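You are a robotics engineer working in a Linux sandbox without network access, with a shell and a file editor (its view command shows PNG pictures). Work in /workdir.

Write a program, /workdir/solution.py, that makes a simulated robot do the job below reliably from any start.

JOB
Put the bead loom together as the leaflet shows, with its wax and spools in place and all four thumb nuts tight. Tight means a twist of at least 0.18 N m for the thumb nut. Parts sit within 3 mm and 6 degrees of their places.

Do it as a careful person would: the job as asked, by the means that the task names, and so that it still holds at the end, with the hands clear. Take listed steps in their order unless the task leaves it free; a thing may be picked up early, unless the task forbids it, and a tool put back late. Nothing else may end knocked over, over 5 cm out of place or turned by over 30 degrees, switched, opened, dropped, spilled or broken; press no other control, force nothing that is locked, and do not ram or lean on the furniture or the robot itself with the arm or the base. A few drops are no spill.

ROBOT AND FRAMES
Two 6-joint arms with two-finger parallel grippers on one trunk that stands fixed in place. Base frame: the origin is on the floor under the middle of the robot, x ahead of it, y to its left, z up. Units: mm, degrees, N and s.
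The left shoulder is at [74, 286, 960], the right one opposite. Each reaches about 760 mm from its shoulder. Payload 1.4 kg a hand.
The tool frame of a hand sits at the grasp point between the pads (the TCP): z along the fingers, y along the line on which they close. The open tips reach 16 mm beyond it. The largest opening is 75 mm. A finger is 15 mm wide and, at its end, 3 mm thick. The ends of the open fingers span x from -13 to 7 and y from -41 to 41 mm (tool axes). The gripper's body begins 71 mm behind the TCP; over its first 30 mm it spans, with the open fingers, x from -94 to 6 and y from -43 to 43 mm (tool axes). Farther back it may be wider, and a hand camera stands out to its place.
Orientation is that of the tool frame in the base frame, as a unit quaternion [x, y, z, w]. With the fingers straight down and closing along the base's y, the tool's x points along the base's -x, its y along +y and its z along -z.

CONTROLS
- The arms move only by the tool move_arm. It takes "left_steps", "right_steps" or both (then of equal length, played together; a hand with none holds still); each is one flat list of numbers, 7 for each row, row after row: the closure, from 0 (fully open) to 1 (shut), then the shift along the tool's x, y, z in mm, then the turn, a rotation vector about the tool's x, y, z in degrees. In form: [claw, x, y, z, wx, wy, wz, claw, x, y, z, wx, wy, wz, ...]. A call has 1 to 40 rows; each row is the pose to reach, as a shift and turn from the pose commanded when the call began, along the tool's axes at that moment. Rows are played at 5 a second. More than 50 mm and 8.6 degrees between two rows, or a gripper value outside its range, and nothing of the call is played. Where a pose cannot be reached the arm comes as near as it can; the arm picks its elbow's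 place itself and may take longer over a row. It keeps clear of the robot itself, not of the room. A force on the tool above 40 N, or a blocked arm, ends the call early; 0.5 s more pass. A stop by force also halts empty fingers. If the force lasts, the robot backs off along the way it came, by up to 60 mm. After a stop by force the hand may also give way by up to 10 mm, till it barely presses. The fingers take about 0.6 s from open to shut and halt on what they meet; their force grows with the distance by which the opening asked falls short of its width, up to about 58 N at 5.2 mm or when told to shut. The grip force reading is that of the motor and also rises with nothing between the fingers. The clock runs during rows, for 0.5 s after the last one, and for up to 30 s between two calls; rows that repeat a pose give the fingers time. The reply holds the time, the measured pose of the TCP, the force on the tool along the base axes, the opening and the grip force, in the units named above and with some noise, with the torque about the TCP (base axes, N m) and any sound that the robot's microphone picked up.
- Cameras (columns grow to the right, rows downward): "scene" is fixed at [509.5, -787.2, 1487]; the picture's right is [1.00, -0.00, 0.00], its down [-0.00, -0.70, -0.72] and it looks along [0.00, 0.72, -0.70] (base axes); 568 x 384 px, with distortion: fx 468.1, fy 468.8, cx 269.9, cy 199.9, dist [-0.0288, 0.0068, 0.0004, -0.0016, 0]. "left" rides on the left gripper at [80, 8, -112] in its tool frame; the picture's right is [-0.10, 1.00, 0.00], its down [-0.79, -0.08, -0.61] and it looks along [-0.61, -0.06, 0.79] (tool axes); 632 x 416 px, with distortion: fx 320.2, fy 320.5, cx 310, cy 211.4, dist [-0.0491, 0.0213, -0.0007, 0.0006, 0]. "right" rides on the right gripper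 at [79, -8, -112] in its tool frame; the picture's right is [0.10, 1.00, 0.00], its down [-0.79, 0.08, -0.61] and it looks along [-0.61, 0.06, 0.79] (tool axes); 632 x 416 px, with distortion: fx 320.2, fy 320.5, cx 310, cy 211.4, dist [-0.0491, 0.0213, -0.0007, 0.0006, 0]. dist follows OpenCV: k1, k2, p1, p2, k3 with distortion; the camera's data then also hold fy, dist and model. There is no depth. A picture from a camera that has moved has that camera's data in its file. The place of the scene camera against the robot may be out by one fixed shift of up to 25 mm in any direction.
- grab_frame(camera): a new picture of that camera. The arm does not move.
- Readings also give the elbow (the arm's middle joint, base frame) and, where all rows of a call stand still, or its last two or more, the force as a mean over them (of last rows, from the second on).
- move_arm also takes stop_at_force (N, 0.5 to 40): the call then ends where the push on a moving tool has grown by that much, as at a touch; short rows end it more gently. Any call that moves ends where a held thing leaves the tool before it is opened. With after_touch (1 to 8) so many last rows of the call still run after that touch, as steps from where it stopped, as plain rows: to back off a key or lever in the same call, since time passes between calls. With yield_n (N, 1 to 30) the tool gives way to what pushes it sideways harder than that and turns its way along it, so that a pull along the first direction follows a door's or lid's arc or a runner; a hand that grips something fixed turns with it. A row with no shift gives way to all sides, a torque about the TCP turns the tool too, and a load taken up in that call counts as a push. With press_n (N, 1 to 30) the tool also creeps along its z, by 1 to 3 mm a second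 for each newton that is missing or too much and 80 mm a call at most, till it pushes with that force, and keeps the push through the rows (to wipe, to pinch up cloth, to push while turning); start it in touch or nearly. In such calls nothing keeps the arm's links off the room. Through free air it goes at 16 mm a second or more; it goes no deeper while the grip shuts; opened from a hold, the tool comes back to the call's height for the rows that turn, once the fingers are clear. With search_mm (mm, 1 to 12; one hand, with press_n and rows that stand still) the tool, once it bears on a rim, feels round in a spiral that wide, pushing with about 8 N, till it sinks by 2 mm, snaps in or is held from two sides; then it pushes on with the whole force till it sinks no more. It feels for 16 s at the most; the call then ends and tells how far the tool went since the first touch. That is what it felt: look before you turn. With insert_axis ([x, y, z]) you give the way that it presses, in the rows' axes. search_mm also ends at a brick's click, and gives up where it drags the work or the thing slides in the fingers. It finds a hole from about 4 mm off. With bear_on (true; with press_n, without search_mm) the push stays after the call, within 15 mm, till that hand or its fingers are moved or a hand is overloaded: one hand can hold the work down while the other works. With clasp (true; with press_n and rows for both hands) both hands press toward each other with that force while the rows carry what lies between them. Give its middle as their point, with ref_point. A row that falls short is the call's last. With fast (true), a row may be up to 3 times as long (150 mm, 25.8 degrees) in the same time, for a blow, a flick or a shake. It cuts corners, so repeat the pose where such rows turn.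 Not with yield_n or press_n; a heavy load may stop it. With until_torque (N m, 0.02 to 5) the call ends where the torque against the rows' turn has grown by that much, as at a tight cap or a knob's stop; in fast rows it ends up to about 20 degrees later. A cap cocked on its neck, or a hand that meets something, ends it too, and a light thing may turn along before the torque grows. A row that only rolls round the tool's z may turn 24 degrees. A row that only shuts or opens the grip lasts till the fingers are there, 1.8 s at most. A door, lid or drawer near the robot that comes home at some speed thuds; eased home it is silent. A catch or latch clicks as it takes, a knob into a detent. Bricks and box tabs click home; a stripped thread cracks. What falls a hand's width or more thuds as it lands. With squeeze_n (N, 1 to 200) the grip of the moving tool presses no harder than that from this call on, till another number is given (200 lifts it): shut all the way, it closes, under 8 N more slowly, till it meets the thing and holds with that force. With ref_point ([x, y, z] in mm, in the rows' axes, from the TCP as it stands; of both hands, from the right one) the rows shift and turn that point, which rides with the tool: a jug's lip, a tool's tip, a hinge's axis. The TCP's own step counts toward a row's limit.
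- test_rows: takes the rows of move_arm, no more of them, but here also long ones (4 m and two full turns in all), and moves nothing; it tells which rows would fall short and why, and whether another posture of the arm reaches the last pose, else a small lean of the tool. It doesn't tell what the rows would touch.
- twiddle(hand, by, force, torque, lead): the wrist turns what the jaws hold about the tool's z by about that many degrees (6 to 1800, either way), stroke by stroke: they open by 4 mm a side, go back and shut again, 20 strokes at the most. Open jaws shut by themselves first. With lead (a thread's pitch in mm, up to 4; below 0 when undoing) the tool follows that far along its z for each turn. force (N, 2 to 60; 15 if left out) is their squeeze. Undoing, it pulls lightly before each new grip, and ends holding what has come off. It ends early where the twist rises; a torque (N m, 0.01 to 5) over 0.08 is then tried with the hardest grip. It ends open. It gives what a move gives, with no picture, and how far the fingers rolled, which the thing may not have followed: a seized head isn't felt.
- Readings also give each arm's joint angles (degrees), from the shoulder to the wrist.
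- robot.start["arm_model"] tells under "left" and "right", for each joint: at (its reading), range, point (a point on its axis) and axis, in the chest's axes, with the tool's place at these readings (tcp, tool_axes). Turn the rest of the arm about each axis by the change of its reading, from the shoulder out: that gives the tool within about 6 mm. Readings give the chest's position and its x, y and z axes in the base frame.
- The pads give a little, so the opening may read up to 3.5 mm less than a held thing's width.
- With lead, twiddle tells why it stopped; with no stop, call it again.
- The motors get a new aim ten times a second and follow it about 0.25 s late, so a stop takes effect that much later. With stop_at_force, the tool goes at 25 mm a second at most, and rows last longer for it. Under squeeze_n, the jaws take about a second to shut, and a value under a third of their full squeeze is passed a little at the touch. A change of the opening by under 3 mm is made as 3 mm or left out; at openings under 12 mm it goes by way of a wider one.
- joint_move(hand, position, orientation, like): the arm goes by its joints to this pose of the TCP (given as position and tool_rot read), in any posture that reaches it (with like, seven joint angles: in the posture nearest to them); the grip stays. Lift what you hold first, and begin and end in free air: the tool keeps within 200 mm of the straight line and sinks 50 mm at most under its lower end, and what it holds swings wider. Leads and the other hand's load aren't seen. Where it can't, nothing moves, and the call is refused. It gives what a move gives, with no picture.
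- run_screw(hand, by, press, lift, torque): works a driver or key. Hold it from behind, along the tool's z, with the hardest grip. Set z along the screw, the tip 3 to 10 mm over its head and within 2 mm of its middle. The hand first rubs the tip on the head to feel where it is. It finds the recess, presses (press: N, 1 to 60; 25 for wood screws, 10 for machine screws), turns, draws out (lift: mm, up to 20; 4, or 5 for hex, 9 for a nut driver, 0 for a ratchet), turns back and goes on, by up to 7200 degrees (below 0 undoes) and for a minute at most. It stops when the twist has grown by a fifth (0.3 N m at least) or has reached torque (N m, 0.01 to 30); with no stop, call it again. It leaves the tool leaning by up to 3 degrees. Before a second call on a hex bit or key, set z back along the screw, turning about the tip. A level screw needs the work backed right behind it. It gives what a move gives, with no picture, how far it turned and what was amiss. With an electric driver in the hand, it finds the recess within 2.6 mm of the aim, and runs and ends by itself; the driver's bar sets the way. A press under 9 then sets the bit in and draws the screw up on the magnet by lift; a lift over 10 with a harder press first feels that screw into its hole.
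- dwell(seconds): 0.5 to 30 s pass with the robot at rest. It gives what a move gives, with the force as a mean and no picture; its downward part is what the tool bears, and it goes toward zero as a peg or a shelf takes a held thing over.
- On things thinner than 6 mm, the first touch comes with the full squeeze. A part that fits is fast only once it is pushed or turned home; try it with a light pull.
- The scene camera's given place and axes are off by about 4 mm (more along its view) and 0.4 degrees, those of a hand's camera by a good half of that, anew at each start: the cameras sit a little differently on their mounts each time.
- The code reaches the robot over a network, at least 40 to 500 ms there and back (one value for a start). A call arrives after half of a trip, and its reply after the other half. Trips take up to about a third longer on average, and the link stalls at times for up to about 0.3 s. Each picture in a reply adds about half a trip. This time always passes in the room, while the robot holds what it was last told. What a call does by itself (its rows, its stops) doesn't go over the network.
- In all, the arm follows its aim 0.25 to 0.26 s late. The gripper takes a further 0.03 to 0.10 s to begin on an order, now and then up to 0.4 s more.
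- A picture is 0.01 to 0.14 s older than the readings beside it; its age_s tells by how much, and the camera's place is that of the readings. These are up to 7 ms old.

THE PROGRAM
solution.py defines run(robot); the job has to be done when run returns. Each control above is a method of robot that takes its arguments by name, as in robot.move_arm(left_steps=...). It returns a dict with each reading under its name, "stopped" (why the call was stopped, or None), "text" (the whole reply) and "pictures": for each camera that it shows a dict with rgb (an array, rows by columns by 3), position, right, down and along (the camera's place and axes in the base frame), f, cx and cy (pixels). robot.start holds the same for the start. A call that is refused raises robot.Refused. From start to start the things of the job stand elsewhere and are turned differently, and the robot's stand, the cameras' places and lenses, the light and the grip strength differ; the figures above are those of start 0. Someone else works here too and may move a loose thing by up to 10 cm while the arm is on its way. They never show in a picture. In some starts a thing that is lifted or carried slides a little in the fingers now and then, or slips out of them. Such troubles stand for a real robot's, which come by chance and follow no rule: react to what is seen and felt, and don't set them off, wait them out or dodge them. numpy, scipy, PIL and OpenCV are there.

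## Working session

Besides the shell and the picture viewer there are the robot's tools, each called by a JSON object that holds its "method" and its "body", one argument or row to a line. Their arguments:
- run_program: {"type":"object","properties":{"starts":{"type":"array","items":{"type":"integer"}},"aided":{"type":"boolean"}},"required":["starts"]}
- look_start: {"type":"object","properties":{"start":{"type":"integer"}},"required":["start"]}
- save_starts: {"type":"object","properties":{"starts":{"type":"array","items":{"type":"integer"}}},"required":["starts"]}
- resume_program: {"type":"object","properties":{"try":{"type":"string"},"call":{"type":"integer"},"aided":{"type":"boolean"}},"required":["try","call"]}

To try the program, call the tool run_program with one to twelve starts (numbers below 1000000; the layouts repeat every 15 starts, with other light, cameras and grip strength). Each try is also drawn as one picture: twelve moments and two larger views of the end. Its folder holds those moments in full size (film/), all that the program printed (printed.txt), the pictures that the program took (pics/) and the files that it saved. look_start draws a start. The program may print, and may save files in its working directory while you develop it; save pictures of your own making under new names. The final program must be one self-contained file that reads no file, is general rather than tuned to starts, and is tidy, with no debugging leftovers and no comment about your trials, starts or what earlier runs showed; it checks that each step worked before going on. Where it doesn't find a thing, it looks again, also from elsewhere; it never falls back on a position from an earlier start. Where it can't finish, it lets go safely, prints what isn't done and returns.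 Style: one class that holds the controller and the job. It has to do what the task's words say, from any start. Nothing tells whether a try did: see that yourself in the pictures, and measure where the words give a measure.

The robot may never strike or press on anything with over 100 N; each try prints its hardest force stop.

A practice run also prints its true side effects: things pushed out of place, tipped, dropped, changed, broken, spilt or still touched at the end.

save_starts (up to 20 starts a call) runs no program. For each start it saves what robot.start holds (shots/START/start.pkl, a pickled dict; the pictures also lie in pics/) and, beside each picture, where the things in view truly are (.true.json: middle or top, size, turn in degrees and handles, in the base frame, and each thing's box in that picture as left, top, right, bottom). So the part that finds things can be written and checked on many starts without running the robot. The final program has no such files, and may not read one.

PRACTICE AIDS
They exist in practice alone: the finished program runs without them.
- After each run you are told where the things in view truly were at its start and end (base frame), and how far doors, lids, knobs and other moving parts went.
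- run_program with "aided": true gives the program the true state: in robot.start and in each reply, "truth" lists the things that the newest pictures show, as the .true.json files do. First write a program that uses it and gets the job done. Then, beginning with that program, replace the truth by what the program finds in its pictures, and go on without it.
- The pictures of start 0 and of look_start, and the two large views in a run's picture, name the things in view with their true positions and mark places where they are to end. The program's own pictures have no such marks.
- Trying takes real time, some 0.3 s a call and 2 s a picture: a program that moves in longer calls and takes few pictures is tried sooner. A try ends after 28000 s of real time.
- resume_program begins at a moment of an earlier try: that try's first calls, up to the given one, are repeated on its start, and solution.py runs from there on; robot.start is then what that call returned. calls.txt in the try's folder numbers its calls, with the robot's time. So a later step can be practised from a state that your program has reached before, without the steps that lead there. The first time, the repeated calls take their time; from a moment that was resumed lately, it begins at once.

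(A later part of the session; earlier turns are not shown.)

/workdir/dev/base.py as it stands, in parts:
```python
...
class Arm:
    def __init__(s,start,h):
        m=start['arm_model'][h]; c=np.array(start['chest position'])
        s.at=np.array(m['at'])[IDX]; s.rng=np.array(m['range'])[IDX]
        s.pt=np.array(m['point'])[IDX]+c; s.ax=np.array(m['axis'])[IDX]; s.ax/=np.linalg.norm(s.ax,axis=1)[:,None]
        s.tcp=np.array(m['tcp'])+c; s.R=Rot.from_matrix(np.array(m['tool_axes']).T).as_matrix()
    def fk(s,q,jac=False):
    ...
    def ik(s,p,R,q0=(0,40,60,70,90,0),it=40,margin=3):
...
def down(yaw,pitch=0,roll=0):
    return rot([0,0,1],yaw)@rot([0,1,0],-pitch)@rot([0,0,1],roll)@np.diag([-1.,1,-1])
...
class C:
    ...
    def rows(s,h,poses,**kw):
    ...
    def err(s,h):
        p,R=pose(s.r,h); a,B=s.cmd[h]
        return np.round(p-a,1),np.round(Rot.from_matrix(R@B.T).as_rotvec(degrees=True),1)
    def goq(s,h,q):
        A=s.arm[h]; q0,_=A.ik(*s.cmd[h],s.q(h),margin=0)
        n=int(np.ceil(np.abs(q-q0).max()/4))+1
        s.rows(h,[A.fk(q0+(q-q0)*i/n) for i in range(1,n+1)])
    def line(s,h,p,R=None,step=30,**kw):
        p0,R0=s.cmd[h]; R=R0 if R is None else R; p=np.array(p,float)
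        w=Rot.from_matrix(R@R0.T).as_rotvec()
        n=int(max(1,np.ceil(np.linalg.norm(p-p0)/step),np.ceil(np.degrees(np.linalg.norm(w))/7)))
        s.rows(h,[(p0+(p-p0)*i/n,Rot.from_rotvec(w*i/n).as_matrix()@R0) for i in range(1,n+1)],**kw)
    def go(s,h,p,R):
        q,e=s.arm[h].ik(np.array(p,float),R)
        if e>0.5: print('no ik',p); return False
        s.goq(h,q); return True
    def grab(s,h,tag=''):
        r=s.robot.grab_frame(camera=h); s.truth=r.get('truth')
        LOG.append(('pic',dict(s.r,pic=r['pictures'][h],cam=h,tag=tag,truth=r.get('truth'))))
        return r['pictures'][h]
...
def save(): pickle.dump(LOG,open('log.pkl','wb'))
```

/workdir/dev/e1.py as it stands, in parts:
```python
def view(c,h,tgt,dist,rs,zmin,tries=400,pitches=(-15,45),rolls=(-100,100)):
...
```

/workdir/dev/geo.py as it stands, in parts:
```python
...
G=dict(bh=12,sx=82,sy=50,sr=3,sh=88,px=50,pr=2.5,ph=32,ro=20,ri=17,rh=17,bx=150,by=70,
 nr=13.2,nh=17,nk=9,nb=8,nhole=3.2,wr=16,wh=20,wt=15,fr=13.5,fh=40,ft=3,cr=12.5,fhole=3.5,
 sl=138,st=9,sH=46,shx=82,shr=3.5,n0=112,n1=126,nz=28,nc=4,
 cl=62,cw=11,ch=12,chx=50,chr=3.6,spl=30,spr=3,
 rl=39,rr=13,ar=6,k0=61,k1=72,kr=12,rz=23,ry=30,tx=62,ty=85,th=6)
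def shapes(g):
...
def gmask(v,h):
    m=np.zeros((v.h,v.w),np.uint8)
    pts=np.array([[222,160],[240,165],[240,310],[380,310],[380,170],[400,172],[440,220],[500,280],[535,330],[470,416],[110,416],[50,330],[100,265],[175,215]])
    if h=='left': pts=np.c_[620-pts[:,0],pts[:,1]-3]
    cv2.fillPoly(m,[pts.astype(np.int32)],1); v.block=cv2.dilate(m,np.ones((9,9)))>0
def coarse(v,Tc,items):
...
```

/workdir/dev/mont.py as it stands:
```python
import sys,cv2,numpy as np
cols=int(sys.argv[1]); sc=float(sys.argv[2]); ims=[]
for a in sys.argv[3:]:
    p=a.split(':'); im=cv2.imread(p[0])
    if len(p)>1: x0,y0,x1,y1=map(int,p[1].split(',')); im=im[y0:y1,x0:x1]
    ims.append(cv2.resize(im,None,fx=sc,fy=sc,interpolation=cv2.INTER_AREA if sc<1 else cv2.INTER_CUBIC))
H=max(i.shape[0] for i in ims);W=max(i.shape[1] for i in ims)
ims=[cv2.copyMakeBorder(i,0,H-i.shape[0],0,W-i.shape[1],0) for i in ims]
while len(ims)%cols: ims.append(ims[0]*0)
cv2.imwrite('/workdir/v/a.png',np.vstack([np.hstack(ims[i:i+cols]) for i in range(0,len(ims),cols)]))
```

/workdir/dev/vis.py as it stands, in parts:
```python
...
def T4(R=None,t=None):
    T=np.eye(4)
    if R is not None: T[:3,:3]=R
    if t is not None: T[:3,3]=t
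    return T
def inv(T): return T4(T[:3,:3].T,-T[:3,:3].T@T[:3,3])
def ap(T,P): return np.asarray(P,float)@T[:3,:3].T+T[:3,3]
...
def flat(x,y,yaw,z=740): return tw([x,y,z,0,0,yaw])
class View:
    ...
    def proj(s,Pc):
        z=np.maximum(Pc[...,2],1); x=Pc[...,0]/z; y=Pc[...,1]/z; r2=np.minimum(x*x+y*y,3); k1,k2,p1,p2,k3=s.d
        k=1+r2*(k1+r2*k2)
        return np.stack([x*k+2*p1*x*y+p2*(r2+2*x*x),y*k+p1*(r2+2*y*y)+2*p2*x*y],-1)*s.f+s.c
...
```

```bash
cd /workdir; cat > dev/e2.py <<'EOF'
def run(robot):
    c=C(robot); rs=np.random.RandomState(1)
    c.go('left',[300,180,930],down(-20,20))
    c.go('right',[380,-130,930],down(0,0,0))
    for claw,roll,lp,lR in [(0,0,[330,90,930],down(-70,45)),(0,90,[330,90,930],down(-70,45)),(1,90,[330,90,930],down(-70,45)),(0,-90,[330,90,930],down(-70,45))]:
        c.claw['right']=claw
        c.go('right',[400,-200,930],down(0,0,roll)); c.go('left',lp,lR); c.grab('left','hand'); c.grab('right','self'); c.grab('scene')
    c.go('left',[300,300,930],down(0,20))
    c.claw['right']=0.5
    A=c.arm['right']
    for mode in ['plain','dither','dither2']:
        E=[]
        for i in range(8):
            p=np.array([400,-330,900])+rs.uniform(-60,60,3)*[1,1,.3]; R=down(0,0,rs.uniform(-60,60))
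            q,e=A.ik(p,R); c.goq('right',q)
            if mode=='dither':
                c.rows('right',[A.fk(q+a*np.array([.5,.5,.6,1,1,1])) for a in (1,-.8,.62,-.47,.35,-.25,.15,-.07,0)])
            if mode=='dither2':
                c.rows('right',[A.fk(q+a*np.array([.5,.5,.6,1,1,1])) for a in np.repeat((1,-.7,.5,-.35,.22,-.1,0),2)])
            E.append(np.r_[np.r_[c.err('right')],c.q('right')-q])
        print(mode,np.sqrt((np.array(E)**2).mean(0)).round(2),np.array(E).mean(0).round(2))
    c.claw['right']=1
    c.go('right',[450,-420,900],down(-20,50)) or c.go('right',[450,-420,880],down(-20,50))
    c.go('right',[470,-690,850],down(-45,55))
    c.line('right',[470,-690,750],step=10,stop_at_force=15); print('cam touch',c.r['right_position'],c.r['right_contact_force'],c.r['right_wrist_torque']); c.grab('right');c.grab('scene')
    c.line('right',[470,-690,880])
    c.claw['right']=0.4
    c.go('right',[410,-290,880],down(0,0))
    c.line('right',[405,-290,815]); c.claw['right']=1; c.line('right',c.cmd['right'][0],squeeze_n=30); c.grab('right')
    print(c.r['right_grip_width'],c.r['right_grasp_force'])
    for i in range(6):
        c.line('right',c.cmd['right'][0]+[0,20,0],step=5); print(c.r['right_position'],c.r['right_contact_force'],[ (t['centre'],t['yaw'],t['tilt']) for t in c.r['truth'] if t['name']=='loom bed'])
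    c.claw['right']=0.4; c.line('right',c.cmd['right'][0]); c.line('right',c.cmd['right'][0]+[0,0,80])
    save()
EOF
cat dev/base.py dev/e2.py > solution.py
```

```text
(no output)
```

{"method": "run_program", "body": {
  "starts": [13],
  "aided": true
}}

```text
start 13: the program ran to its end; ended at 185 s after 82 calls; force stops 0; side effects: none; picture: runs/005_start13/film.png
truly, at the start (base frame, mm): loom bed middle [360.0, -210.0, 784.0], turned -90.0 degrees; thread wax middle [258.0, -476.0, 750.0], turned 11.0 degrees; warp spool middle [385.0, -558.0, 760.0], turned -30.0 degrees; loom side middle [537.0, -26.0, 763.0], turned 91.0 degrees; warp roller middle [298.0, 121.0, 763.0], turned -100.0 degrees; comb bar middle [397.0, -448.0, 749.0], turned 64.0 degrees; warp spool middle [255.0, -571.0, 760.0], turned 71.0 degrees; loom side middle [520.0, -321.0, 763.0], turned -94.0 degrees; warp roller middle [287.0, 62.0, 763.0], turned -100.0 degrees; comb bar middle [485.0, -563.0, 749.0], turned 177.0 degrees; thumb nut middle [241.0, -224.0, 748.0], turned -4.0 degrees; thumb nut middle [209.0, -410.0, 748.0], turned 148.0 degrees; thumb nut middle [217.0, -278.0, 748.0], turned 119.0 degrees; thumb nut middle [241.0, -148.0, 748.0], turned -104.0 degrees; roller rest middle [293.0, 92.0, 753.0], turned -100.0 degrees
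truly, at the end (base frame, mm): loom bed middle [357.0, -116.0, 784.0], turned -77.0 degrees; thread wax middle [258.0, -476.0, 750.0], turned 11.0 degrees; warp spool middle [385.0, -558.0, 760.0], turned -30.0 degrees; loom side middle [537.0, -26.0, 763.0], turned 91.0 degrees; warp roller middle [290.0, 137.0, 763.0], turned -94.0 degrees; comb bar middle [397.0, -448.0, 749.0], turned 64.0 degrees; warp spool middle [255.0, -571.0, 760.0], turned 71.0 degrees; loom side middle [520.0, -321.0, 763.0], turned -94.0 degrees; warp roller middle [286.0, 77.0, 763.0], turned -94.0 degrees; comb bar middle [485.0, -563.0, 749.0], turned 177.0 degrees; thumb nut middle [241.0, -224.0, 748.0], turned -4.0 degrees; thumb nut middle [209.0, -410.0, 748.0], turned 148.0 degrees; thumb nut middle [217.0, -278.0, 748.0], turned 119.0 degrees; thumb nut middle [241.0, -148.0, 748.0], turned -104.0 degrees; roller rest middle [288.0, 108.0, 753.0], turned -94.0 degrees; leaflet middle [721.0, -183.0, 873.0], turned -85.0 degrees
plain [0.54 1.27 1.18 0.18 0.29 0.39 0.29 0.33 0.3  0.27 0.13 0.3 ] [ 0.25  0.29 -0.01  0.09  0.06  0.09  0.01  0.14 -0.23  0.16 -0.06 -0.06]
dither [0.57 0.64 0.73 0.1  0.14 0.16 0.12 0.15 0.19 0.14 0.11 0.14] [-0.05  0.05 -0.11  0.    0.09  0.14  0.01  0.11 -0.09  0.1   0.03 -0.09]
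dither2 [0.46 0.42 0.65 0.08 0.15 0.16 0.09 0.12 0.14 0.15 0.08 0.14] [ 0.18 -0.22 -0.24  0.04  0.01  0.1  -0.05  0.09 -0.08  0.02 -0.03 -0.13]
cam touch [470.2, -688.2, 751.3] [-1.3, 1.0, 1.7] [0.07, 0.05, 0.04]
5.4 30.3
[406.9, -279.8, 816.9] [-1.2, -2.8, 0.3] [([360.0, -202.0, 784.0], -89.0, 0)]
[409.4, -262.8, 816.4] [-4.3, -4.2, 3.0] [([360.0, -187.0, 784.0], -87.0, 0)]
[412.1, -242.8, 816.1] [-6.5, -5.0, 0.1] [([361.0, -169.0, 784.0], -84.0, 0)]
[413.7, -223.4, 816.6] [1.2, -3.8, 1.8] [([359.0, -152.0, 784.0], -82.0, 0)]
[413.7, -203.0, 816.3] [-6.6, -6.6, 0.4] [([358.0, -133.0, 784.0], -79.0, 0)]
[415.5, -184.3, 816.5] [-2.4, -5.3, -0.2] [([357.0, -116.0, 784.0], -77.0, 0)]
```

```bash
cd /workdir; ls runs/005_start13/pics/*.png | tr '\n' ' '; python3 -c "
import pickle,cv2,numpy as np
L=pickle.load(open('runs/005_start13/log.pkl','rb'))
P=[r for t,r in L if t=='pic']
for i,r in enumerate(P): cv2.imwrite(f'v/p{i}.png',r['pic']['rgb'][:,:,::-1])
"; python3 dev/mont.py 3 1 v/p0.png v/p3.png v/p6.png v/p9.png v/p7.png v/p2.png v/p12.png v/p13.png v/p14.png
```

```text
runs/005_start13/pics/000_left.png runs/005_start13/pics/000_right.png runs/005_start13/pics/000_scene.png runs/005_start13/pics/006_left.png runs/005_start13/pics/007_right.png runs/005_start13/pics/008_scene.png runs/005_start13/pics/012_left.png runs/005_start13/pics/013_right.png runs/005_start13/pics/014_scene.png runs/005_start13/pics/017_left.png runs/005_start13/pics/018_right.png runs/005_start13/pics/019_scene.png runs/005_start13/pics/024_left.png runs/005_start13/pics/025_right.png runs/005_start13/pics/026_scene.png runs/005_start13/pics/090_right.png runs/005_start13/pics/091_scene.png runs/005_start13/pics/097_right.png 
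```

View /workdir/v/a.png

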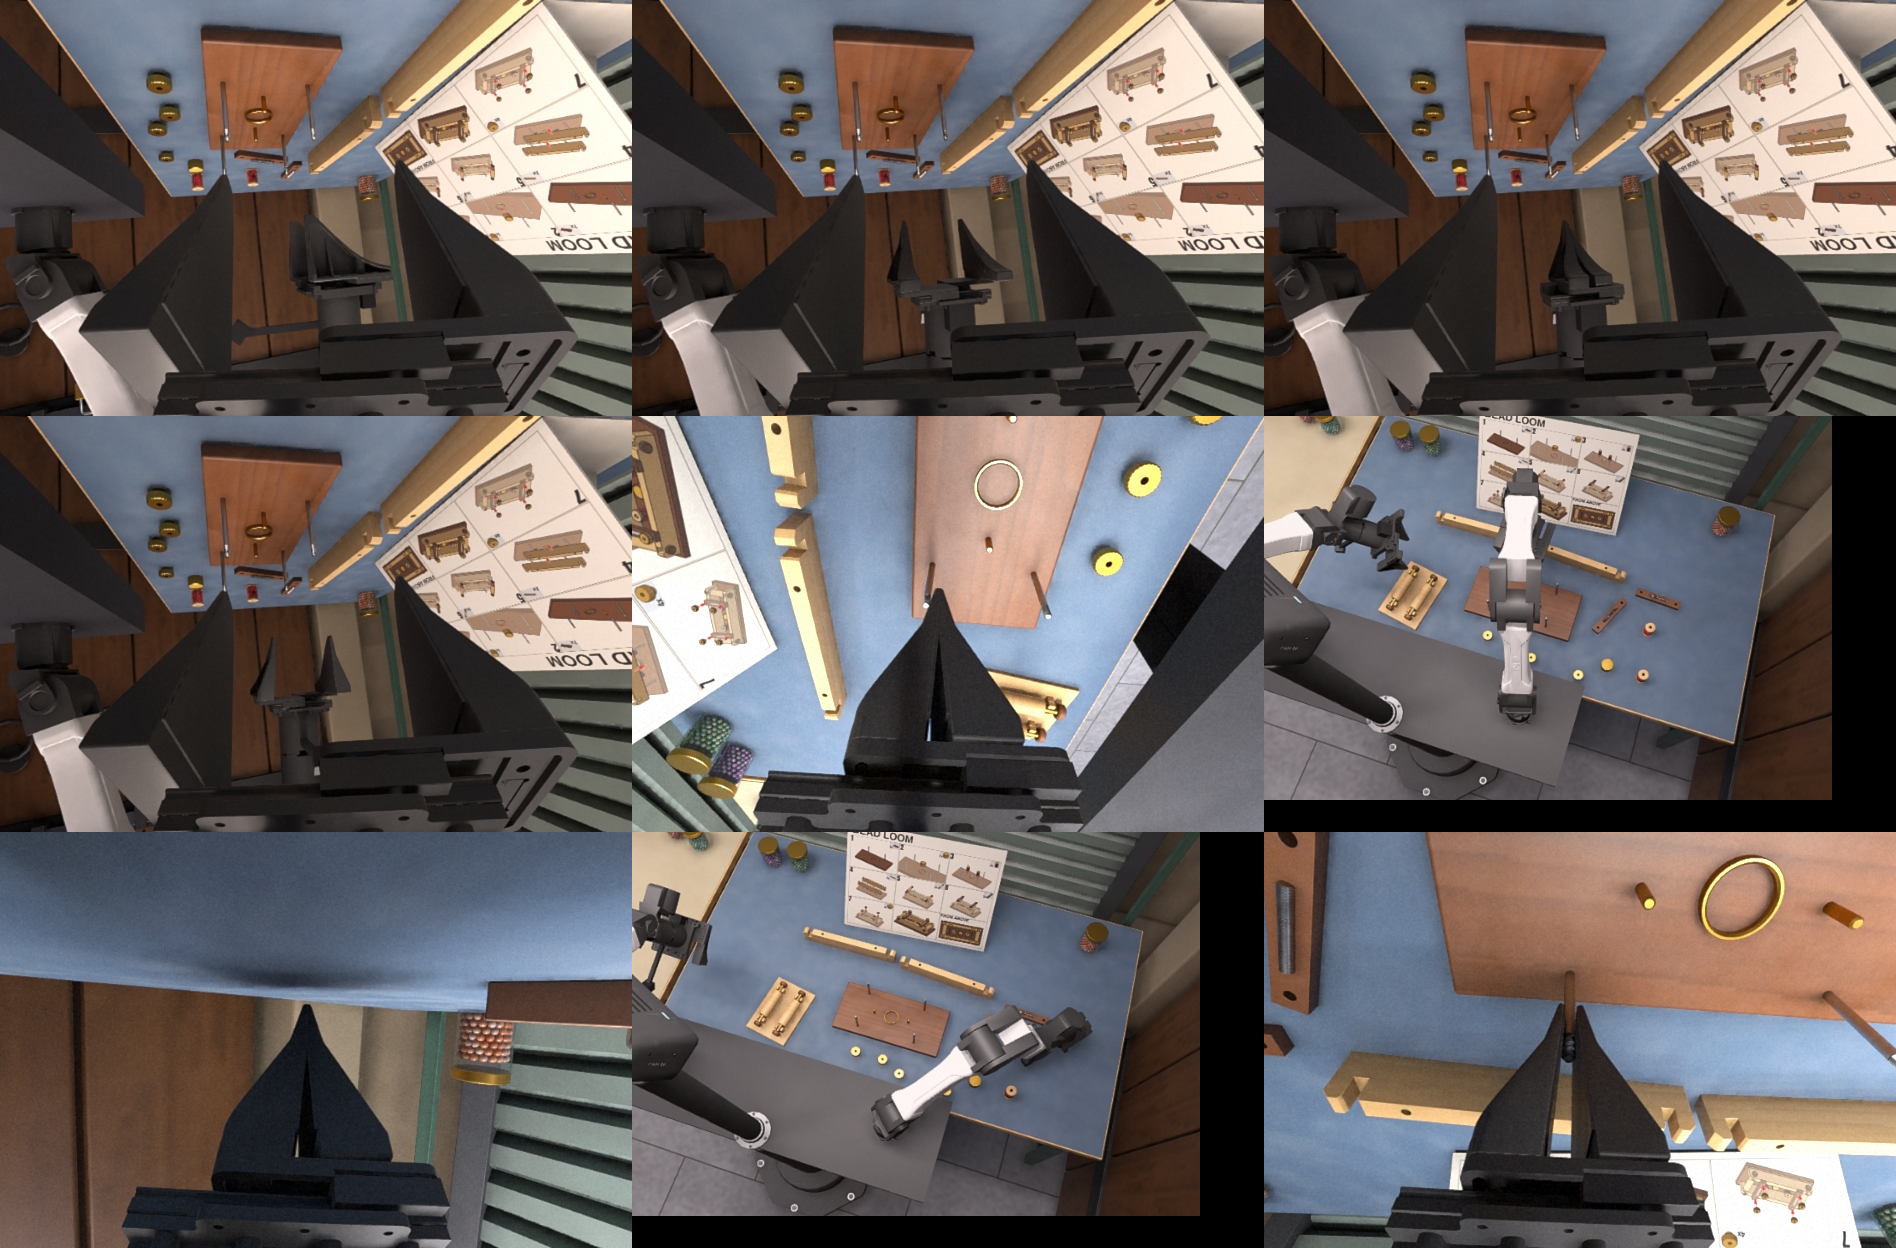

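```bash
cd /workdir/dev; cat > h1.py <<'EOF'
import pickle
from geo import *
import json
G.update(json.load(open('G.json')))
L=pickle.load(open('/workdir/runs/005_start13/log.pkl','rb')); P=[r for t,r in L if t=='pic']
T=[t for t in L[0][1]['truth'] if t['name']!='leaflet']; S=shapes(G)
items=[(S[t['name']],flat(*t['centre'][:2],t['yaw'])) for t in T]
out=[]
for i,(u,w) in [(0,(X,Z)),(3,(Y,Z)),(9,(Y,Z))]:
    a,b=View(P[i]['pic']),View(P[i+1]['pic']); gmask(a,'left'); gmask(b,'right')
    Ta=coarse(a,a.T,items)[0];Tb=coarse(b,b.T,items)[0]
    r=P[i];Tt=T4(Rot.from_quat(r['right_tool_rot']).as_matrix(),r['right_position']); Tt=Tb@inv(b.T)@Tt
    g=np.arange(-130,130,.4);h=np.arange(-200,40,.4);U,W=np.meshgrid(g,h)
    Pt=U[...,None]*u+W[...,None]*w+(-20*X if u is Y else 0)
    m=a.proj(ap(inv(Ta)@Tt,Pt)).astype(np.float32); im=cv2.remap(a.rgb[:,:,::-1],m,None,cv2.INTER_CUBIC)
    im=(255*(im/255)**.55).astype(np.uint8)
    for x in range(-120,121,20): c=int((x+130)/.4);im[::4,c]=(0,255,0);cv2.putText(im,str(x),(c-10,595),0,.4,(0,255,255))
    for z in range(-200,40,20): c=int((z+200)/.4);im[c,::4]=(0,255,0);cv2.putText(im,str(z),(0,c),0,.4,(0,255,255))
    out.append(im); print(ap(inv(Tt),Ta[:3,3]))
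cv2.imwrite('../v/a.png',np.hstack(out))
EOF
python3 h1.py
```

```text
[108.8194997  405.31974991 -25.35156993]
[-411.13446606  113.40163917  -23.78355462]
[ 409.93721356 -113.43800775  -31.49900706]
```

View /workdir/v/a.png

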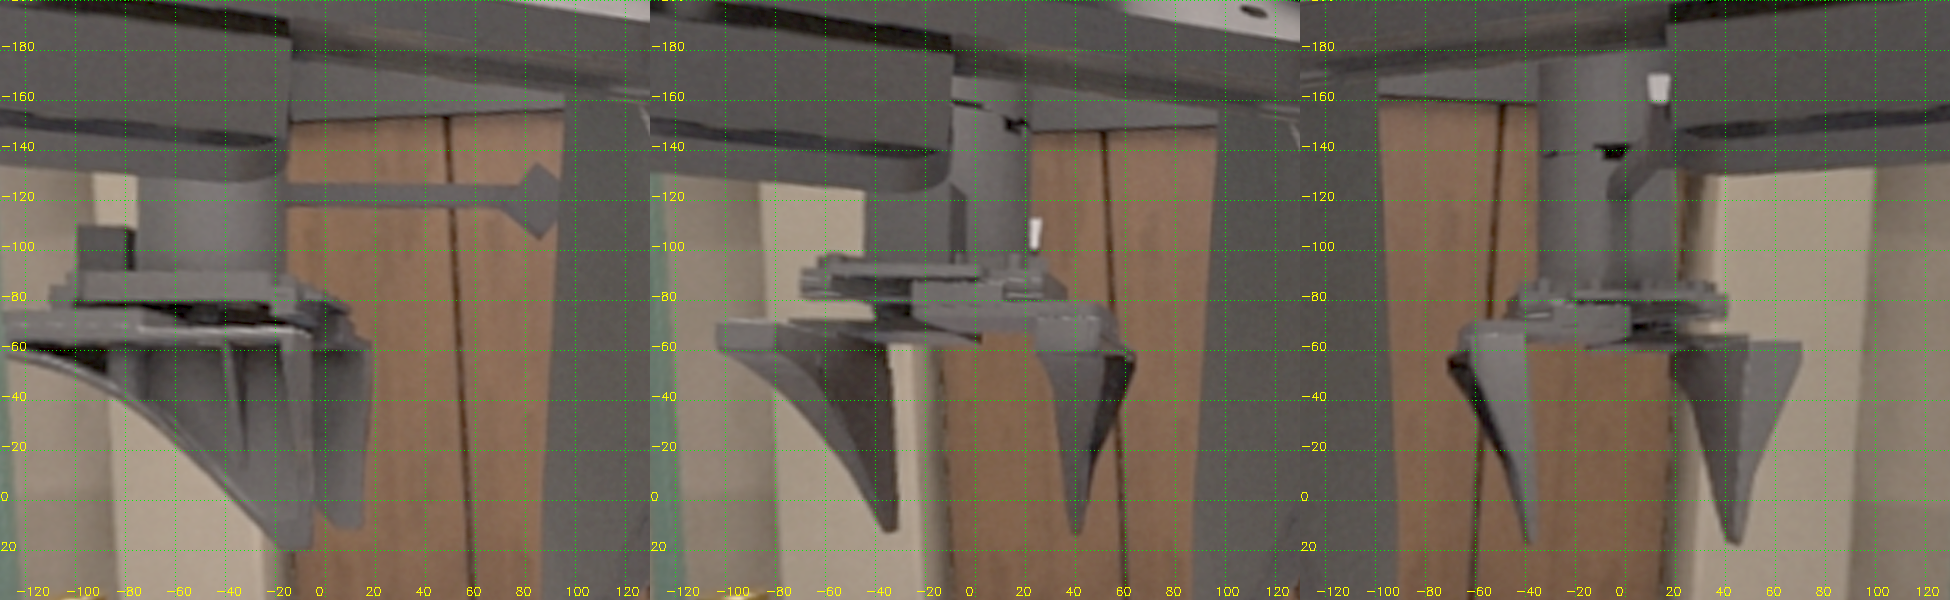

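```bash
mkdir -p /workdir/src; cd /workdir/src; cat > 10_geometry.py <<'EOF'
"""Assembles the bead loom: wax, spools, sides, rollers, comb bars and thumb nuts, in the leaflet's order.

Every picture is matched against edge models of the parts. One Kalman filter takes from these
matches both the places of the parts and the errors of the arms' readings, so the hands can be
steered in the frame of the table. Units are mm, degrees, N and N m; poses are 4 x 4 matrices.
"""
from types import SimpleNamespace as Record

import cv2
import numpy as np
from scipy.spatial.transform import Rotation

X, Y, Z = np.eye(3)
HANDS = ("left", "right")
TABLE = 740.0
FULL_OPENING = 75.0

# The loom, in the frame of its bed (origin in the middle of the underside).
BED_TOP, STUD_TOP, STUD_X, STUD_Y, PEG_X, PEG_TOP, RING_TOP = 16.5, 88.0, 80.0, 50.0, 49.0, 39.0, 22.0
SIDE_HEIGHT, NOTCH_X, NOTCH_FLOOR, AXLE_RADIUS = 46.0, 118.0, 25.3, 5.0
COMB_HEIGHT, NUT_HEIGHT = 11.3, 16.6
REST_AXLE_HEIGHT, REST_AXLE_X = 22.6, 30.0

# A finger in the tool frame, by level: z, x of its back edge, thickness. Its front edge is straight.
FINGER = np.array([[16.0, -10.0, 3.0], [-4.0, -24.0, 7.5], [-20.0, -38.0, 13.5],
                   [-42.0, -62.0, 23.5], [-58.0, -94.0, 31.0], [-72.0, -94.0, 31.0]])
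FINGER_FRONT = 6.5


# ---------------------------------------------------------------------------------------- poses

def unit(v):
    return v / np.linalg.norm(v, axis=-1, keepdims=True)


def pose(rotation, position):
    rotation, position = np.asarray(rotation, float), np.asarray(position, float)
    out = np.zeros(np.broadcast_shapes(rotation.shape[:-2], position.shape[:-1]) + (4, 4))
    out[..., :3, :3], out[..., :3, 3], out[..., 3, 3] = rotation, position, 1.0
    return out


def shift(vector):
    return pose(np.eye(3), vector)


def turn(axis, degrees):
    vector = np.asarray(axis, float) * np.asarray(degrees, float)[..., None]
    return twist(np.concatenate([np.zeros_like(vector), vector], axis=-1))


def twist(values):
    """The pose for a shift and a rotation vector."""
    values = np.asarray(values, float)
    rotation = Rotation.from_rotvec(values[..., 3:].reshape(-1, 3), degrees=True).as_matrix()
    return pose(rotation.reshape(values.shape[:-1] + (3, 3)), values[..., :3])


def untwist(poses):
    vector = Rotation.from_matrix(poses[..., :3, :3].reshape(-1, 3, 3)).as_rotvec(degrees=True)
    return np.concatenate([poses[..., :3, 3], vector.reshape(poses.shape[:-2] + (3,))], axis=-1)


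def inverse(poses):
    back = np.swapaxes(poses[..., :3, :3], -1, -2)
    return pose(back, -(back @ poses[..., :3, 3:])[..., 0])


def carry(poses, points):
    """The points (n x 3, or one) of a frame, in the frame that holds its pose."""
    points = np.asarray(points, float)
    if points.ndim == 1:
        return poses[..., :3, :3] @ points + poses[..., :3, 3]
    return points @ np.swapaxes(poses[..., :3, :3], -1, -2) + poses[..., None, :3, 3]


def standing(x, y, yaw, z=TABLE):
    return shift([x, y, z]) @ turn(Z, yaw)


def heading(poses):
    return np.degrees(np.arctan2(poses[..., 1, 0], poses[..., 0, 0]))


def tilt(poses):
    """The angle between a frame's z and the vertical, whichever way up it is."""
    return np.degrees(np.arccos(np.minimum(np.abs(poses[..., 2, 2]), 1.0)))


def wrap(degrees, period=360.0):
    return (degrees + period / 2) % period - period / 2


def blend(start, goal, step, turn_step=6.0):
    """Poses along the straight way from start to goal, the goal included."""
    way = untwist(inverse(start) @ goal)
    count = max(1, int(np.ceil(max(np.linalg.norm(way[:3]) / step, np.linalg.norm(way[3:]) / turn_step))))
    return start @ twist(np.arange(1, count + 1)[:, None] / count * way)


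def pointing(yaw, lean=0.0, roll=0.0):
    """The tool with its fingers down and forward by lean, facing yaw, rolled about the fingers."""
    return turn(Z, yaw) @ turn(Y, 180.0 - np.asarray(lean, float)) @ turn(Z, roll)


# ----------------------------------------------------------------------------------------- arms

def read_arm(start, hand):
    """The chain of an arm: a swivel, three parallel pitch joints, a wrist yaw and a roll."""
    model = start["arm_model"][hand]
    chest = pose(np.transpose(start["chest axes"]), start["chest position"])
    live = [i for i, (low, high) in enumerate(model["range"]) if low < high]
    axes = Rotation.from_matrix(np.transpose(model["tool_axes"])).as_matrix()
    arm = Record(at=np.array(model["at"])[live], limits=np.array(model["range"])[live],
                 points=carry(chest, np.array(model["point"])[live]), tool=chest @ pose(axes, model["tcp"]),
                 axes=unit(np.array(model["axis"])[live] @ chest[:3, :3].T))
    arm.base = arm.points[0]
    wrist = arm.points[5] + arm.axes[5] * ((arm.points[4] - arm.points[5]) @ arm.axes[5])
    arm.wrist = carry(inverse(arm.tool), wrist)
    arm.outward = np.cross(arm.axes[1], Z)
    arm.plane = [complex((p - arm.base) @ arm.outward, (p - arm.base)[2]) for p in (*arm.points[1:4], wrist)]
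    return arm


def forward(arm, joints):
    """The tool's pose, and each joint's point and axis, for joint angles (... x 6)."""
    chain, points, axes = shift(np.zeros(joints.shape[:-1] + (3,))), [], []
    for i, (point, axis) in enumerate(zip(arm.points, arm.axes)):
        points.append(carry(chain, point))
        axes.append(chain[..., :3, :3] @ axis)
        chain = chain @ shift(point) @ turn(axis, joints[..., i] - arm.at[i]) @ shift(-point)
    return chain @ arm.tool, np.stack(points, axis=-2), np.stack(axes, axis=-2)


def joints_for(arm, tools):
    """The joint angles for tool poses, and how many degrees they keep from their nearest limit."""
    def angle(first, second, axis):
        return np.degrees(np.arctan2((np.cross(first, second) * axis).sum(-1), (first * second).sum(-1)))

    def wrist_angles(frames, outward):
        normal, along = np.cross(Z, outward), frames[..., :3, 2]
        hinge = unit(np.cross(normal, along))
        pitch = (hinge * outward).sum(-1) + 1j * hinge[..., 2]
        return hinge, pitch, angle(normal, along, hinge), angle(hinge, frames[..., :3, 0], along)

    shoulder, elbow, knuckle, wrist = arm.plane
    offset = carry(tools, arm.wrist) - arm.base
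    outward = unit(offset * [1, 1, 0])
    hinge, pitch_0, yaw_0, roll_0 = wrist_angles(arm.tool, arm.outward)
    _, pitch, yaw, roll = wrist_angles(tools, outward)
    span = (offset * outward).sum(-1) + 1j * offset[..., 2] + (knuckle - wrist) * pitch / pitch_0 - shoulder
    upper, fore = abs(elbow - shoulder), abs(knuckle - elbow)
    cosine = (np.abs(span) ** 2 - upper ** 2 - fore ** 2) / (2 * upper * fore)
    bend = np.arccos(np.clip(cosine, -1, 1))
    lift = -np.angle(span / (upper + fore * np.exp(-1j * bend)) / (elbow - shoulder), deg=True)
    fold = np.degrees(bend) + np.angle((knuckle - elbow) / (elbow - shoulder), deg=True)
    change = np.stack([angle(arm.outward, outward, arm.axes[0]), lift, fold,
                       -np.angle(pitch / pitch_0, deg=True) - lift - fold,
                       (yaw - yaw_0) * np.sign(hinge @ arm.axes[4]),
                       (roll - roll_0) * np.sign(arm.tool[:3, 2] @ arm.axes[5])], axis=-1)
    middle = arm.limits.mean(axis=1)
    joints = middle + wrap(arm.at + change - middle)
    slack = np.minimum(joints - arm.limits[:, 0], arm.limits[:, 1] - joints).min(axis=-1)
    stretch = np.where(cosine < 1, np.degrees(bend), -np.degrees(np.arccosh(np.maximum(cosine, 1))))
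    return joints, np.minimum(slack, (stretch - 10.0) / 2)


# An arm's errors: joint offsets, sag under gravity, play, its base, a remainder that changes as
# it moves, and its camera's mount. These are their usual values and their spreads.
OFFSET, SAG, PLAY, BASE, REMAINDER, MOUNT = (slice(6 * i, 6 * i + 6) for i in range(6))
ARM_ERRORS = np.r_[np.zeros(6), 0, .06, .04, .15, .1, .1, 0, .2, .2, .2, .15, .1, np.zeros(18)]
ARM_SPREAD = np.r_[1, 1.5, 1.5, 3, 2, 2, 0, .08, .08, .15, .15, .15, 0, .15, .15, .15, .15, .15,
                   12, 12, 12, 1.2, 1.2, 1.2, .5, .5, .5, .15, .15, .15, 2, 2, 3, .25, .25, .25]


def true_tool(arm, errors, read):
    """Where the tool truly is when it reads as given."""
    joints, _ = joints_for(arm, read)
    nominal, points, axes = forward(arm, joints)
    hand = carry(nominal, [-43.0, 0.0, -130.0])
    load = np.zeros(joints.shape)
    for centre, mass, carried_by in ((hand, 1.2, 6), (points[..., 3, :], 0.8, 3), (points[..., 2, :], 1.2, 2)):
        lever = (np.cross(centre[..., None, :] - points, -Z) * axes).sum(-1) / 100
        load[..., :carried_by] += mass * lever[..., :carried_by]
    bent = joints + errors[..., OFFSET] + errors[..., SAG] * load + errors[..., PLAY] * np.tanh(5 * load)
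    base = shift(arm.base) @ twist(errors[..., BASE]) @ shift(-arm.base)
    return base @ forward(arm, bent)[0] @ inverse(nominal) @ read @ twist(errors[..., REMAINDER])
EOF
cat > 20_shapes.py <<'EOF'


# --------------------------------------------------------------------------------------- shapes

def shape(boxes=(), rods=(), lines=(), circles=()):
    """A part's model: solid boxes (low, high) and rods (end, end, radius), and the edges to look for."""
    def arrays(items):
        return [[np.array(value, float) for value in item] for item in items]

    model = Record(boxes=[(np.minimum(a, b), np.maximum(a, b)) for a, b in arrays(boxes)],
                   rods=arrays(rods), lines=arrays(lines), circles=arrays(circles))
    model.hulls = [box_corners(low, high) for low, high in model.boxes]
    model.hulls += [np.vstack([ring(end, unit(b - a), radius, 16)[0] for end in (a, b)]) for a, b, radius in model.rods]
    model.corners = np.vstack(model.hulls)
    model.low, model.high = model.corners.min(axis=0), model.corners.max(axis=0)
    return model


def box_corners(low, high):
    return np.array([[x, y, z] for x in (low[0], high[0]) for y in (low[1], high[1]) for z in (low[2], high[2])], float)


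def box_edges(low, high):
    corners = box_corners(low, high)
    return [(corners[i], corners[i + bit]) for i in range(8) for bit in (1, 2, 4) if not i & bit]


def ring(centre, axis, radius, count):
    """Points round a circle, and its direction at each."""
    first = unit(np.cross(axis, X if abs(axis[0]) < 0.7 else Y))
    angles = np.arange(count)[:, None] * 2 * np.pi / count
    spokes = np.cos(angles) * first + np.sin(angles) * np.cross(axis, first)
    return centre + radius * spokes, np.cross(axis, spokes)


def build_shapes():
    """The models of all parts. Long parts lie along their x; all but the roller have z = 0 below."""
    both = (-1, 1)
    posts = [([i * STUD_X, j * STUD_Y], STUD_TOP - 0.8, 2.9) for i in both for j in both]
    posts += [([i * PEG_X, 0], PEG_TOP - 0.6, 2.9) for i in both]
    slab = ([-150, -70, 0], [150, 70, BED_TOP])
    bed = shape([slab], [([*at, BED_TOP], [*at, top], radius) for at, top, radius in posts], box_edges(*slab),
                [([*at, top], Z, radius) for at, top, radius in posts] + [(RING_TOP * Z, Z, r) for r in (17.8, 19.8)])

    inner, outer, top, half = NOTCH_X - 5.7, NOTCH_X + 5.7, SIDE_HEIGHT, 9.15
    profile = [(138, 0), (138, top - 3), (135, top), (outer + 2, top), (outer, top - 3), (outer, NOTCH_FLOOR),
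               (inner, NOTCH_FLOOR), (inner, top - 3), (inner - 1.5, top)]
    profile += [(-x, z) for x, z in reversed(profile)]
    side = shape([([-138, -half, 0], [138, half, NOTCH_FLOOR]), ([-inner, -half, 0], [inner, half, top - 2]),
                  ([1.5 - inner, -half, 0], [inner - 1.5, half, top])]
                 + [([i * outer, -half, 0], [i * 138, half, top - 3]) for i in both],
                 lines=[([x, j * half, z], [u, j * half, w]) for j in both
                        for (x, z), (u, w) in zip(profile, profile[1:] + profile[:1])]
                 + [([x, -half, z], [x, half, z]) for x, z in profile],
                 circles=[([i * STUD_X, 0, top], Z, 3.3) for i in both])

    bar = ([-62, -11, 0], [62, 11, COMB_HEIGHT])
    comb = shape([bar], [([-30, 0, COMB_HEIGHT + 3], [30, 0, COMB_HEIGHT + 3], 3.4)], box_edges(*bar),
                 [([i * STUD_Y, 0, COMB_HEIGHT], Z, 3.6) for i in both])
    roller = shape(rods=[(-39.4 * X, 39.4 * X, 13.0)] + [(i * 39.4 * X, i * 62.5 * X, AXLE_RADIUS) for i in both]
                   + [(i * 62.5 * X, i * 71.4 * X, 10.8) for i in both],
                   circles=[(i * x * X, X, r) for i in both for x, r in ((39.4, 13.0), (62.5, 10.8), (71.4, 10.8))])
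    board = ([-85, -62, 0], [85, 62, 6.4])
    rest = shape([board] + [([i * 46, j * REST_AXLE_X + k * 6, 6], [i * 54, j * REST_AXLE_X + k * 12, 26])
                            for i in both for j in both for k in both], lines=box_edges(*board))
    nut = shape(rods=[(6.4 * Z, 16.3 * Z, 12.7), (0 * Z, 6.4 * Z, 7.2)],
                circles=[(16.3 * Z, Z, 12.7), (6.4 * Z, Z, 12.7), (16.3 * Z, Z, 3.1)])
    wax = shape(rods=[(0 * Z, 18.5 * Z, 15.8)], circles=[(0 * Z, Z, 15.8), (18.5 * Z, Z, 15.8), (19.6 * Z, Z, 14.5)])
    spool = shape(rods=[(0 * Z, 3 * Z, 13.5), (3 * Z, 36.3 * Z, 13.0), (36.3 * Z, 39.3 * Z, 13.5)],
                  circles=[(z * Z, Z, r) for z, r in ((0, 13.5), (3, 13), (36.3, 13.5), (39.3, 13.5), (39.3, 3.4))])
    return dict(bed=bed, side=side, comb=comb, roller=roller, rest=rest, nut=nut, wax=wax, spool=spool)


SHAPES = build_shapes()


def edge_points(model, eye, spacing):
    """Points on a model's edges and outlines as seen from eye, and the edge's direction at each."""
    lines, points, directions = list(model.lines), [], []
    for a, b, radius in model.rods:
        axis = unit(b - a)
        across = eye - a - axis * ((eye - a) @ axis)
        near = min(radius / np.linalg.norm(across), 1.0)
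        for sign in (-1, 1):
            rim = radius * (near * unit(across) + sign * np.sqrt(1 - near ** 2) * np.cross(axis, unit(across)))
            lines.append((a + rim, b + rim))
    for a, b in lines:
        count = max(1, int(np.linalg.norm(b - a) / spacing))
        points.append(a + (np.arange(count)[:, None] + 0.5) / count * (b - a))
        directions.append(np.tile(unit(b - a), (count, 1)))
    for centre, axis, radius in model.circles:
        on_ring, along = ring(centre, axis, radius, max(10, int(6.3 * radius / spacing)))
        points.append(on_ring)
        directions.append(along)
    return np.vstack(points), np.vstack(directions)


def hides(model, eye, points, skin=0.25):
    """For each point, whether the model's solids stand between it and the eye."""
    rays = points - eye
    rays[np.abs(rays) < 1e-9] = 1e-9
    hidden = np.zeros(len(points), bool)
    for low, high in model.boxes:
        first, second = (low + skin - eye) / rays, (high - skin - eye) / rays
        enter, leave = np.minimum(first, second).max(axis=1), np.maximum(first, second).min(axis=1)
        hidden |= (enter < leave) & (enter < 1) & (leave > 0)
    for a, b, radius in model.rods:
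        axis, start = unit(b - a), eye - a
        along, height = rays @ axis, start @ axis
        across, off = rays - along[:, None] * axis, start - height * axis
        square, mixed = (across ** 2).sum(axis=1), across @ off
        root = np.sqrt(np.maximum(mixed ** 2 - square * (off @ off - (radius - skin) ** 2), 0))
        first, second = (skin - height) / along, (np.linalg.norm(b - a) - skin - height) / along
        enter = np.maximum((-mixed - root) / square, np.minimum(first, second))
        leave = np.minimum((-mixed + root) / square, np.maximum(first, second))
        hidden |= (enter < leave) & (enter < 1) & (leave > 0)
    return hidden


def hand_hulls(opening):
    """Convex pieces of the gripper in the tool frame."""
    hulls = [box_corners([-94, -45, -101], [6, 45, -71]), box_corners([-94, -opening / 2, -72], [6, opening / 2, -58])]
    for sign in (-1, 1):
        levels = [[[x, sign * (opening / 2 + y), z] for x in (back, FINGER_FRONT) for y in (0, thickness)]
                  for z, back, thickness in FINGER]
        hulls += [np.array(lower + upper) for lower, upper in zip(levels, levels[1:])]
    return hulls


# ------------------------------------------------------------------------------------- pictures

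def read_picture(picture):
    axes = Rotation.from_matrix(np.transpose([picture["right"], picture["down"], picture["along"]])).as_matrix()
    rgb = np.asarray(picture["rgb"])
    return Record(rgb=rgb, image=cv2.GaussianBlur(rgb.astype(np.float32), (0, 0), 0.5),
                  size=np.array(rgb.shape[1::-1]), given=pose(axes, picture["position"]),
                  focal=np.array([picture["f"], picture.get("fy", picture["f"])]),
                  centre=np.array([picture["cx"], picture["cy"]]),
                  distortion=np.array(picture.get("dist", np.zeros(5)), float), blocked=np.zeros(rgb.shape[:2], bool))


def project(view, points):
    """Pixels for points in the camera's frame; what lies behind the camera lands far outside."""
    k1, k2, p1, p2, _ = view.distortion
    depth = np.maximum(points[..., 2], 1.0)
    x, y = points[..., 0] / depth, points[..., 1] / depth
    square = np.minimum(x * x + y * y, 2.0)
    radial = 1 + square * (k1 + square * k2)
    bend_x, bend_y = np.clip(x, -2, 2), np.clip(y, -2, 2)
    pixels = np.stack([x * radial + 2 * p1 * bend_x * bend_y + p2 * (square + 2 * bend_x ** 2),
                       y * radial + 2 * p2 * bend_x * bend_y + p1 * (square + 2 * bend_y ** 2)], axis=-1)
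    return np.clip(pixels * view.focal + view.centre, -9999, 9999)


def in_sight(view, pixels, border=3):
    inside = ((pixels > border) & (pixels < view.size - 1 - border)).all(axis=-1)
    columns, rows = np.moveaxis(np.where(inside[..., None], np.round(pixels), 0).astype(int), -1, 0)
    return inside & ~view.blocked[rows, columns]


def silhouette(view, hulls):
    """The pixels that convex solids, given in the camera's frame, cover."""
    mask = np.zeros(view.blocked.shape, np.uint8)
    for hull in hulls:
        ahead = hull[hull[:, 2] > 15]
        if len(ahead) >= 3:
            outline = cv2.convexHull(np.round(project(view, ahead) * 8).astype(np.int32))
            cv2.fillConvexPoly(mask, outline, 1, shift=3)
    return mask


def visible_edges(view, model, placed, solids, pitch=3.0):
    """The model's edge points that the view shows, their pixels and normals; poses are in the camera's frame."""
    eye = inverse(placed)[:3, 3]
    points, directions = edge_points(model, eye, pitch * np.linalg.norm(eye) / view.focal[0])
    seen = carry(placed, points)
    pixels = project(view, seen)
    along = project(view, carry(placed, points + 0.2 * directions)) - pixels
    length = np.linalg.norm(along, axis=1)
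    keep = np.flatnonzero((seen[:, 2] > 20) & in_sight(view, pixels) & (length * seen[:, 2] > 0.05 * view.focal[0]))
    for other, at in solids:
        if len(keep):
            back = inverse(at)
            keep = keep[~hides(other, back[:3, 3], carry(back, seen[keep]))]
    along = along[keep] / length[keep, None]
    return points[keep], pixels[keep], np.c_[along[:, 1], -along[:, 0]]


def find_steps(view, pixels, normals, reach):
    """For each pixel, the strongest colour steps along its normal: their offsets and strengths (0 to 1)."""
    offsets = np.arange(-reach - 1, reach + 1.01, 0.5)
    line = pixels[:, None] + offsets[:, None] * normals[:, None]
    aside = np.c_[-normals[:, 1], normals[:, 0]][:, None]
    before, middle, after = (cv2.remap(view.image, (line + side * aside).astype(np.float32), None, cv2.INTER_LINEAR,
                                       borderMode=cv2.BORDER_REPLICATE) for side in (-1, 0, 1))
    profile = (before + middle + after) / 3
    slope = np.linalg.norm(profile[:, 2:] - profile[:, :-2], axis=2)
    askew = np.linalg.norm(after - before, axis=2)[:, 2:-2] / 2
    left, peak, right = slope[:, :-2], slope[:, 1:-1], slope[:, 2:]
    fine = np.clip(0.25 * (left - right) / np.minimum(left - 2 * peak + right, -1e-6), -0.3, 0.3)
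    strength = np.maximum((peak - askew) / (profile[:, 2:-2].mean(axis=2) + 25) - 0.025, 0)
    strength *= (peak >= left) & (peak > right)
    best = np.argsort(-strength, axis=1)[:, :6]
    strength = np.take_along_axis(strength, best, axis=1)
    return np.take_along_axis(offsets[2:-2] + fine, best, axis=1), strength / (strength + 0.1)
EOF
cat > /workdir/dev/t1.py <<'EOF'
import glob,pickle
exec(''.join(open(f).read() for f in sorted(glob.glob('/workdir/src/[12]*.py'))))
np.set_printoptions(linewidth=200,suppress=True,precision=2)
L=pickle.load(open('/workdir/runs/004_start13/log.pkl','rb'))
for h in HANDS:
    arm=read_arm(L[0][1],h)
    rs=np.random.RandomState(0); q=rs.uniform([-80,-50,30,-60,20,-110],[80,80,150,80,160,110],(2000,6))
    T=forward(arm,q)[0]; q2,sl=joints_for(arm,T); ok=np.linalg.norm((carry(T,arm.wrist)-arm.base)[:,:2],axis=1)>150
    e=untwist(inverse(T)@forward(arm,q2)[0]); print(np.percentile(np.abs(e[ok&(sl>0)]),[50,95],axis=0), np.median(np.abs(q2-q),axis=0), arm.wrist)
ims=[]
for s,h in [(13,'left'),(13,'right'),(2,'left'),(7,'right')]:
    st=pickle.load(open(f'/workdir/shots/{s}/start.pkl','rb')); v=read_picture(st['pictures'][h]); T=pose(Rotation.from_quat(st[h+'_tool_rot']).as_matrix(),st[h+'_position'])
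    M=inverse(T)@v.given; print(untwist(M))
    m=silhouette(v,[carry(inverse(M),x) for x in hand_hulls(75)]); im=v.rgb[:,:,::-1].copy(); im[cv2.morphologyEx(m,cv2.MORPH_GRADIENT,np.ones((2,2)))>0]=(0,255,0); ims.append(im[130:])
cv2.imwrite('/workdir/v/a.png',cv2.resize(np.vstack([np.hstack(ims[:2]),np.hstack(ims[2:])]),None,fx=1.4,fy=1.4))
EOF
python3 /workdir/dev/t1.py
```

```text
[[0.03 0.02 0.01 0.   0.   0.  ]
 [0.04 0.03 0.02 0.   0.   0.  ]] [0.01 0.   0.   0.   0.   0.01] [ -44.06   -0.07 -166.31]
[[0.03 0.02 0.03 0.   0.   0.  ]
 [0.05 0.05 0.04 0.   0.   0.  ]] [0.   0.01 0.01 0.01 0.   0.  ] [ -44.03    0.03 -166.32]
[  79.      7.7  -113.34  -28.56  -31.35   91.73]
[  80.1    -8.34 -112.93  -30.63  -27.72   81.03]
[  79.01    8.07 -113.22  -28.4   -31.44   91.54]
[  80.09   -8.52 -113.35  -30.57  -27.64   81.14]
```

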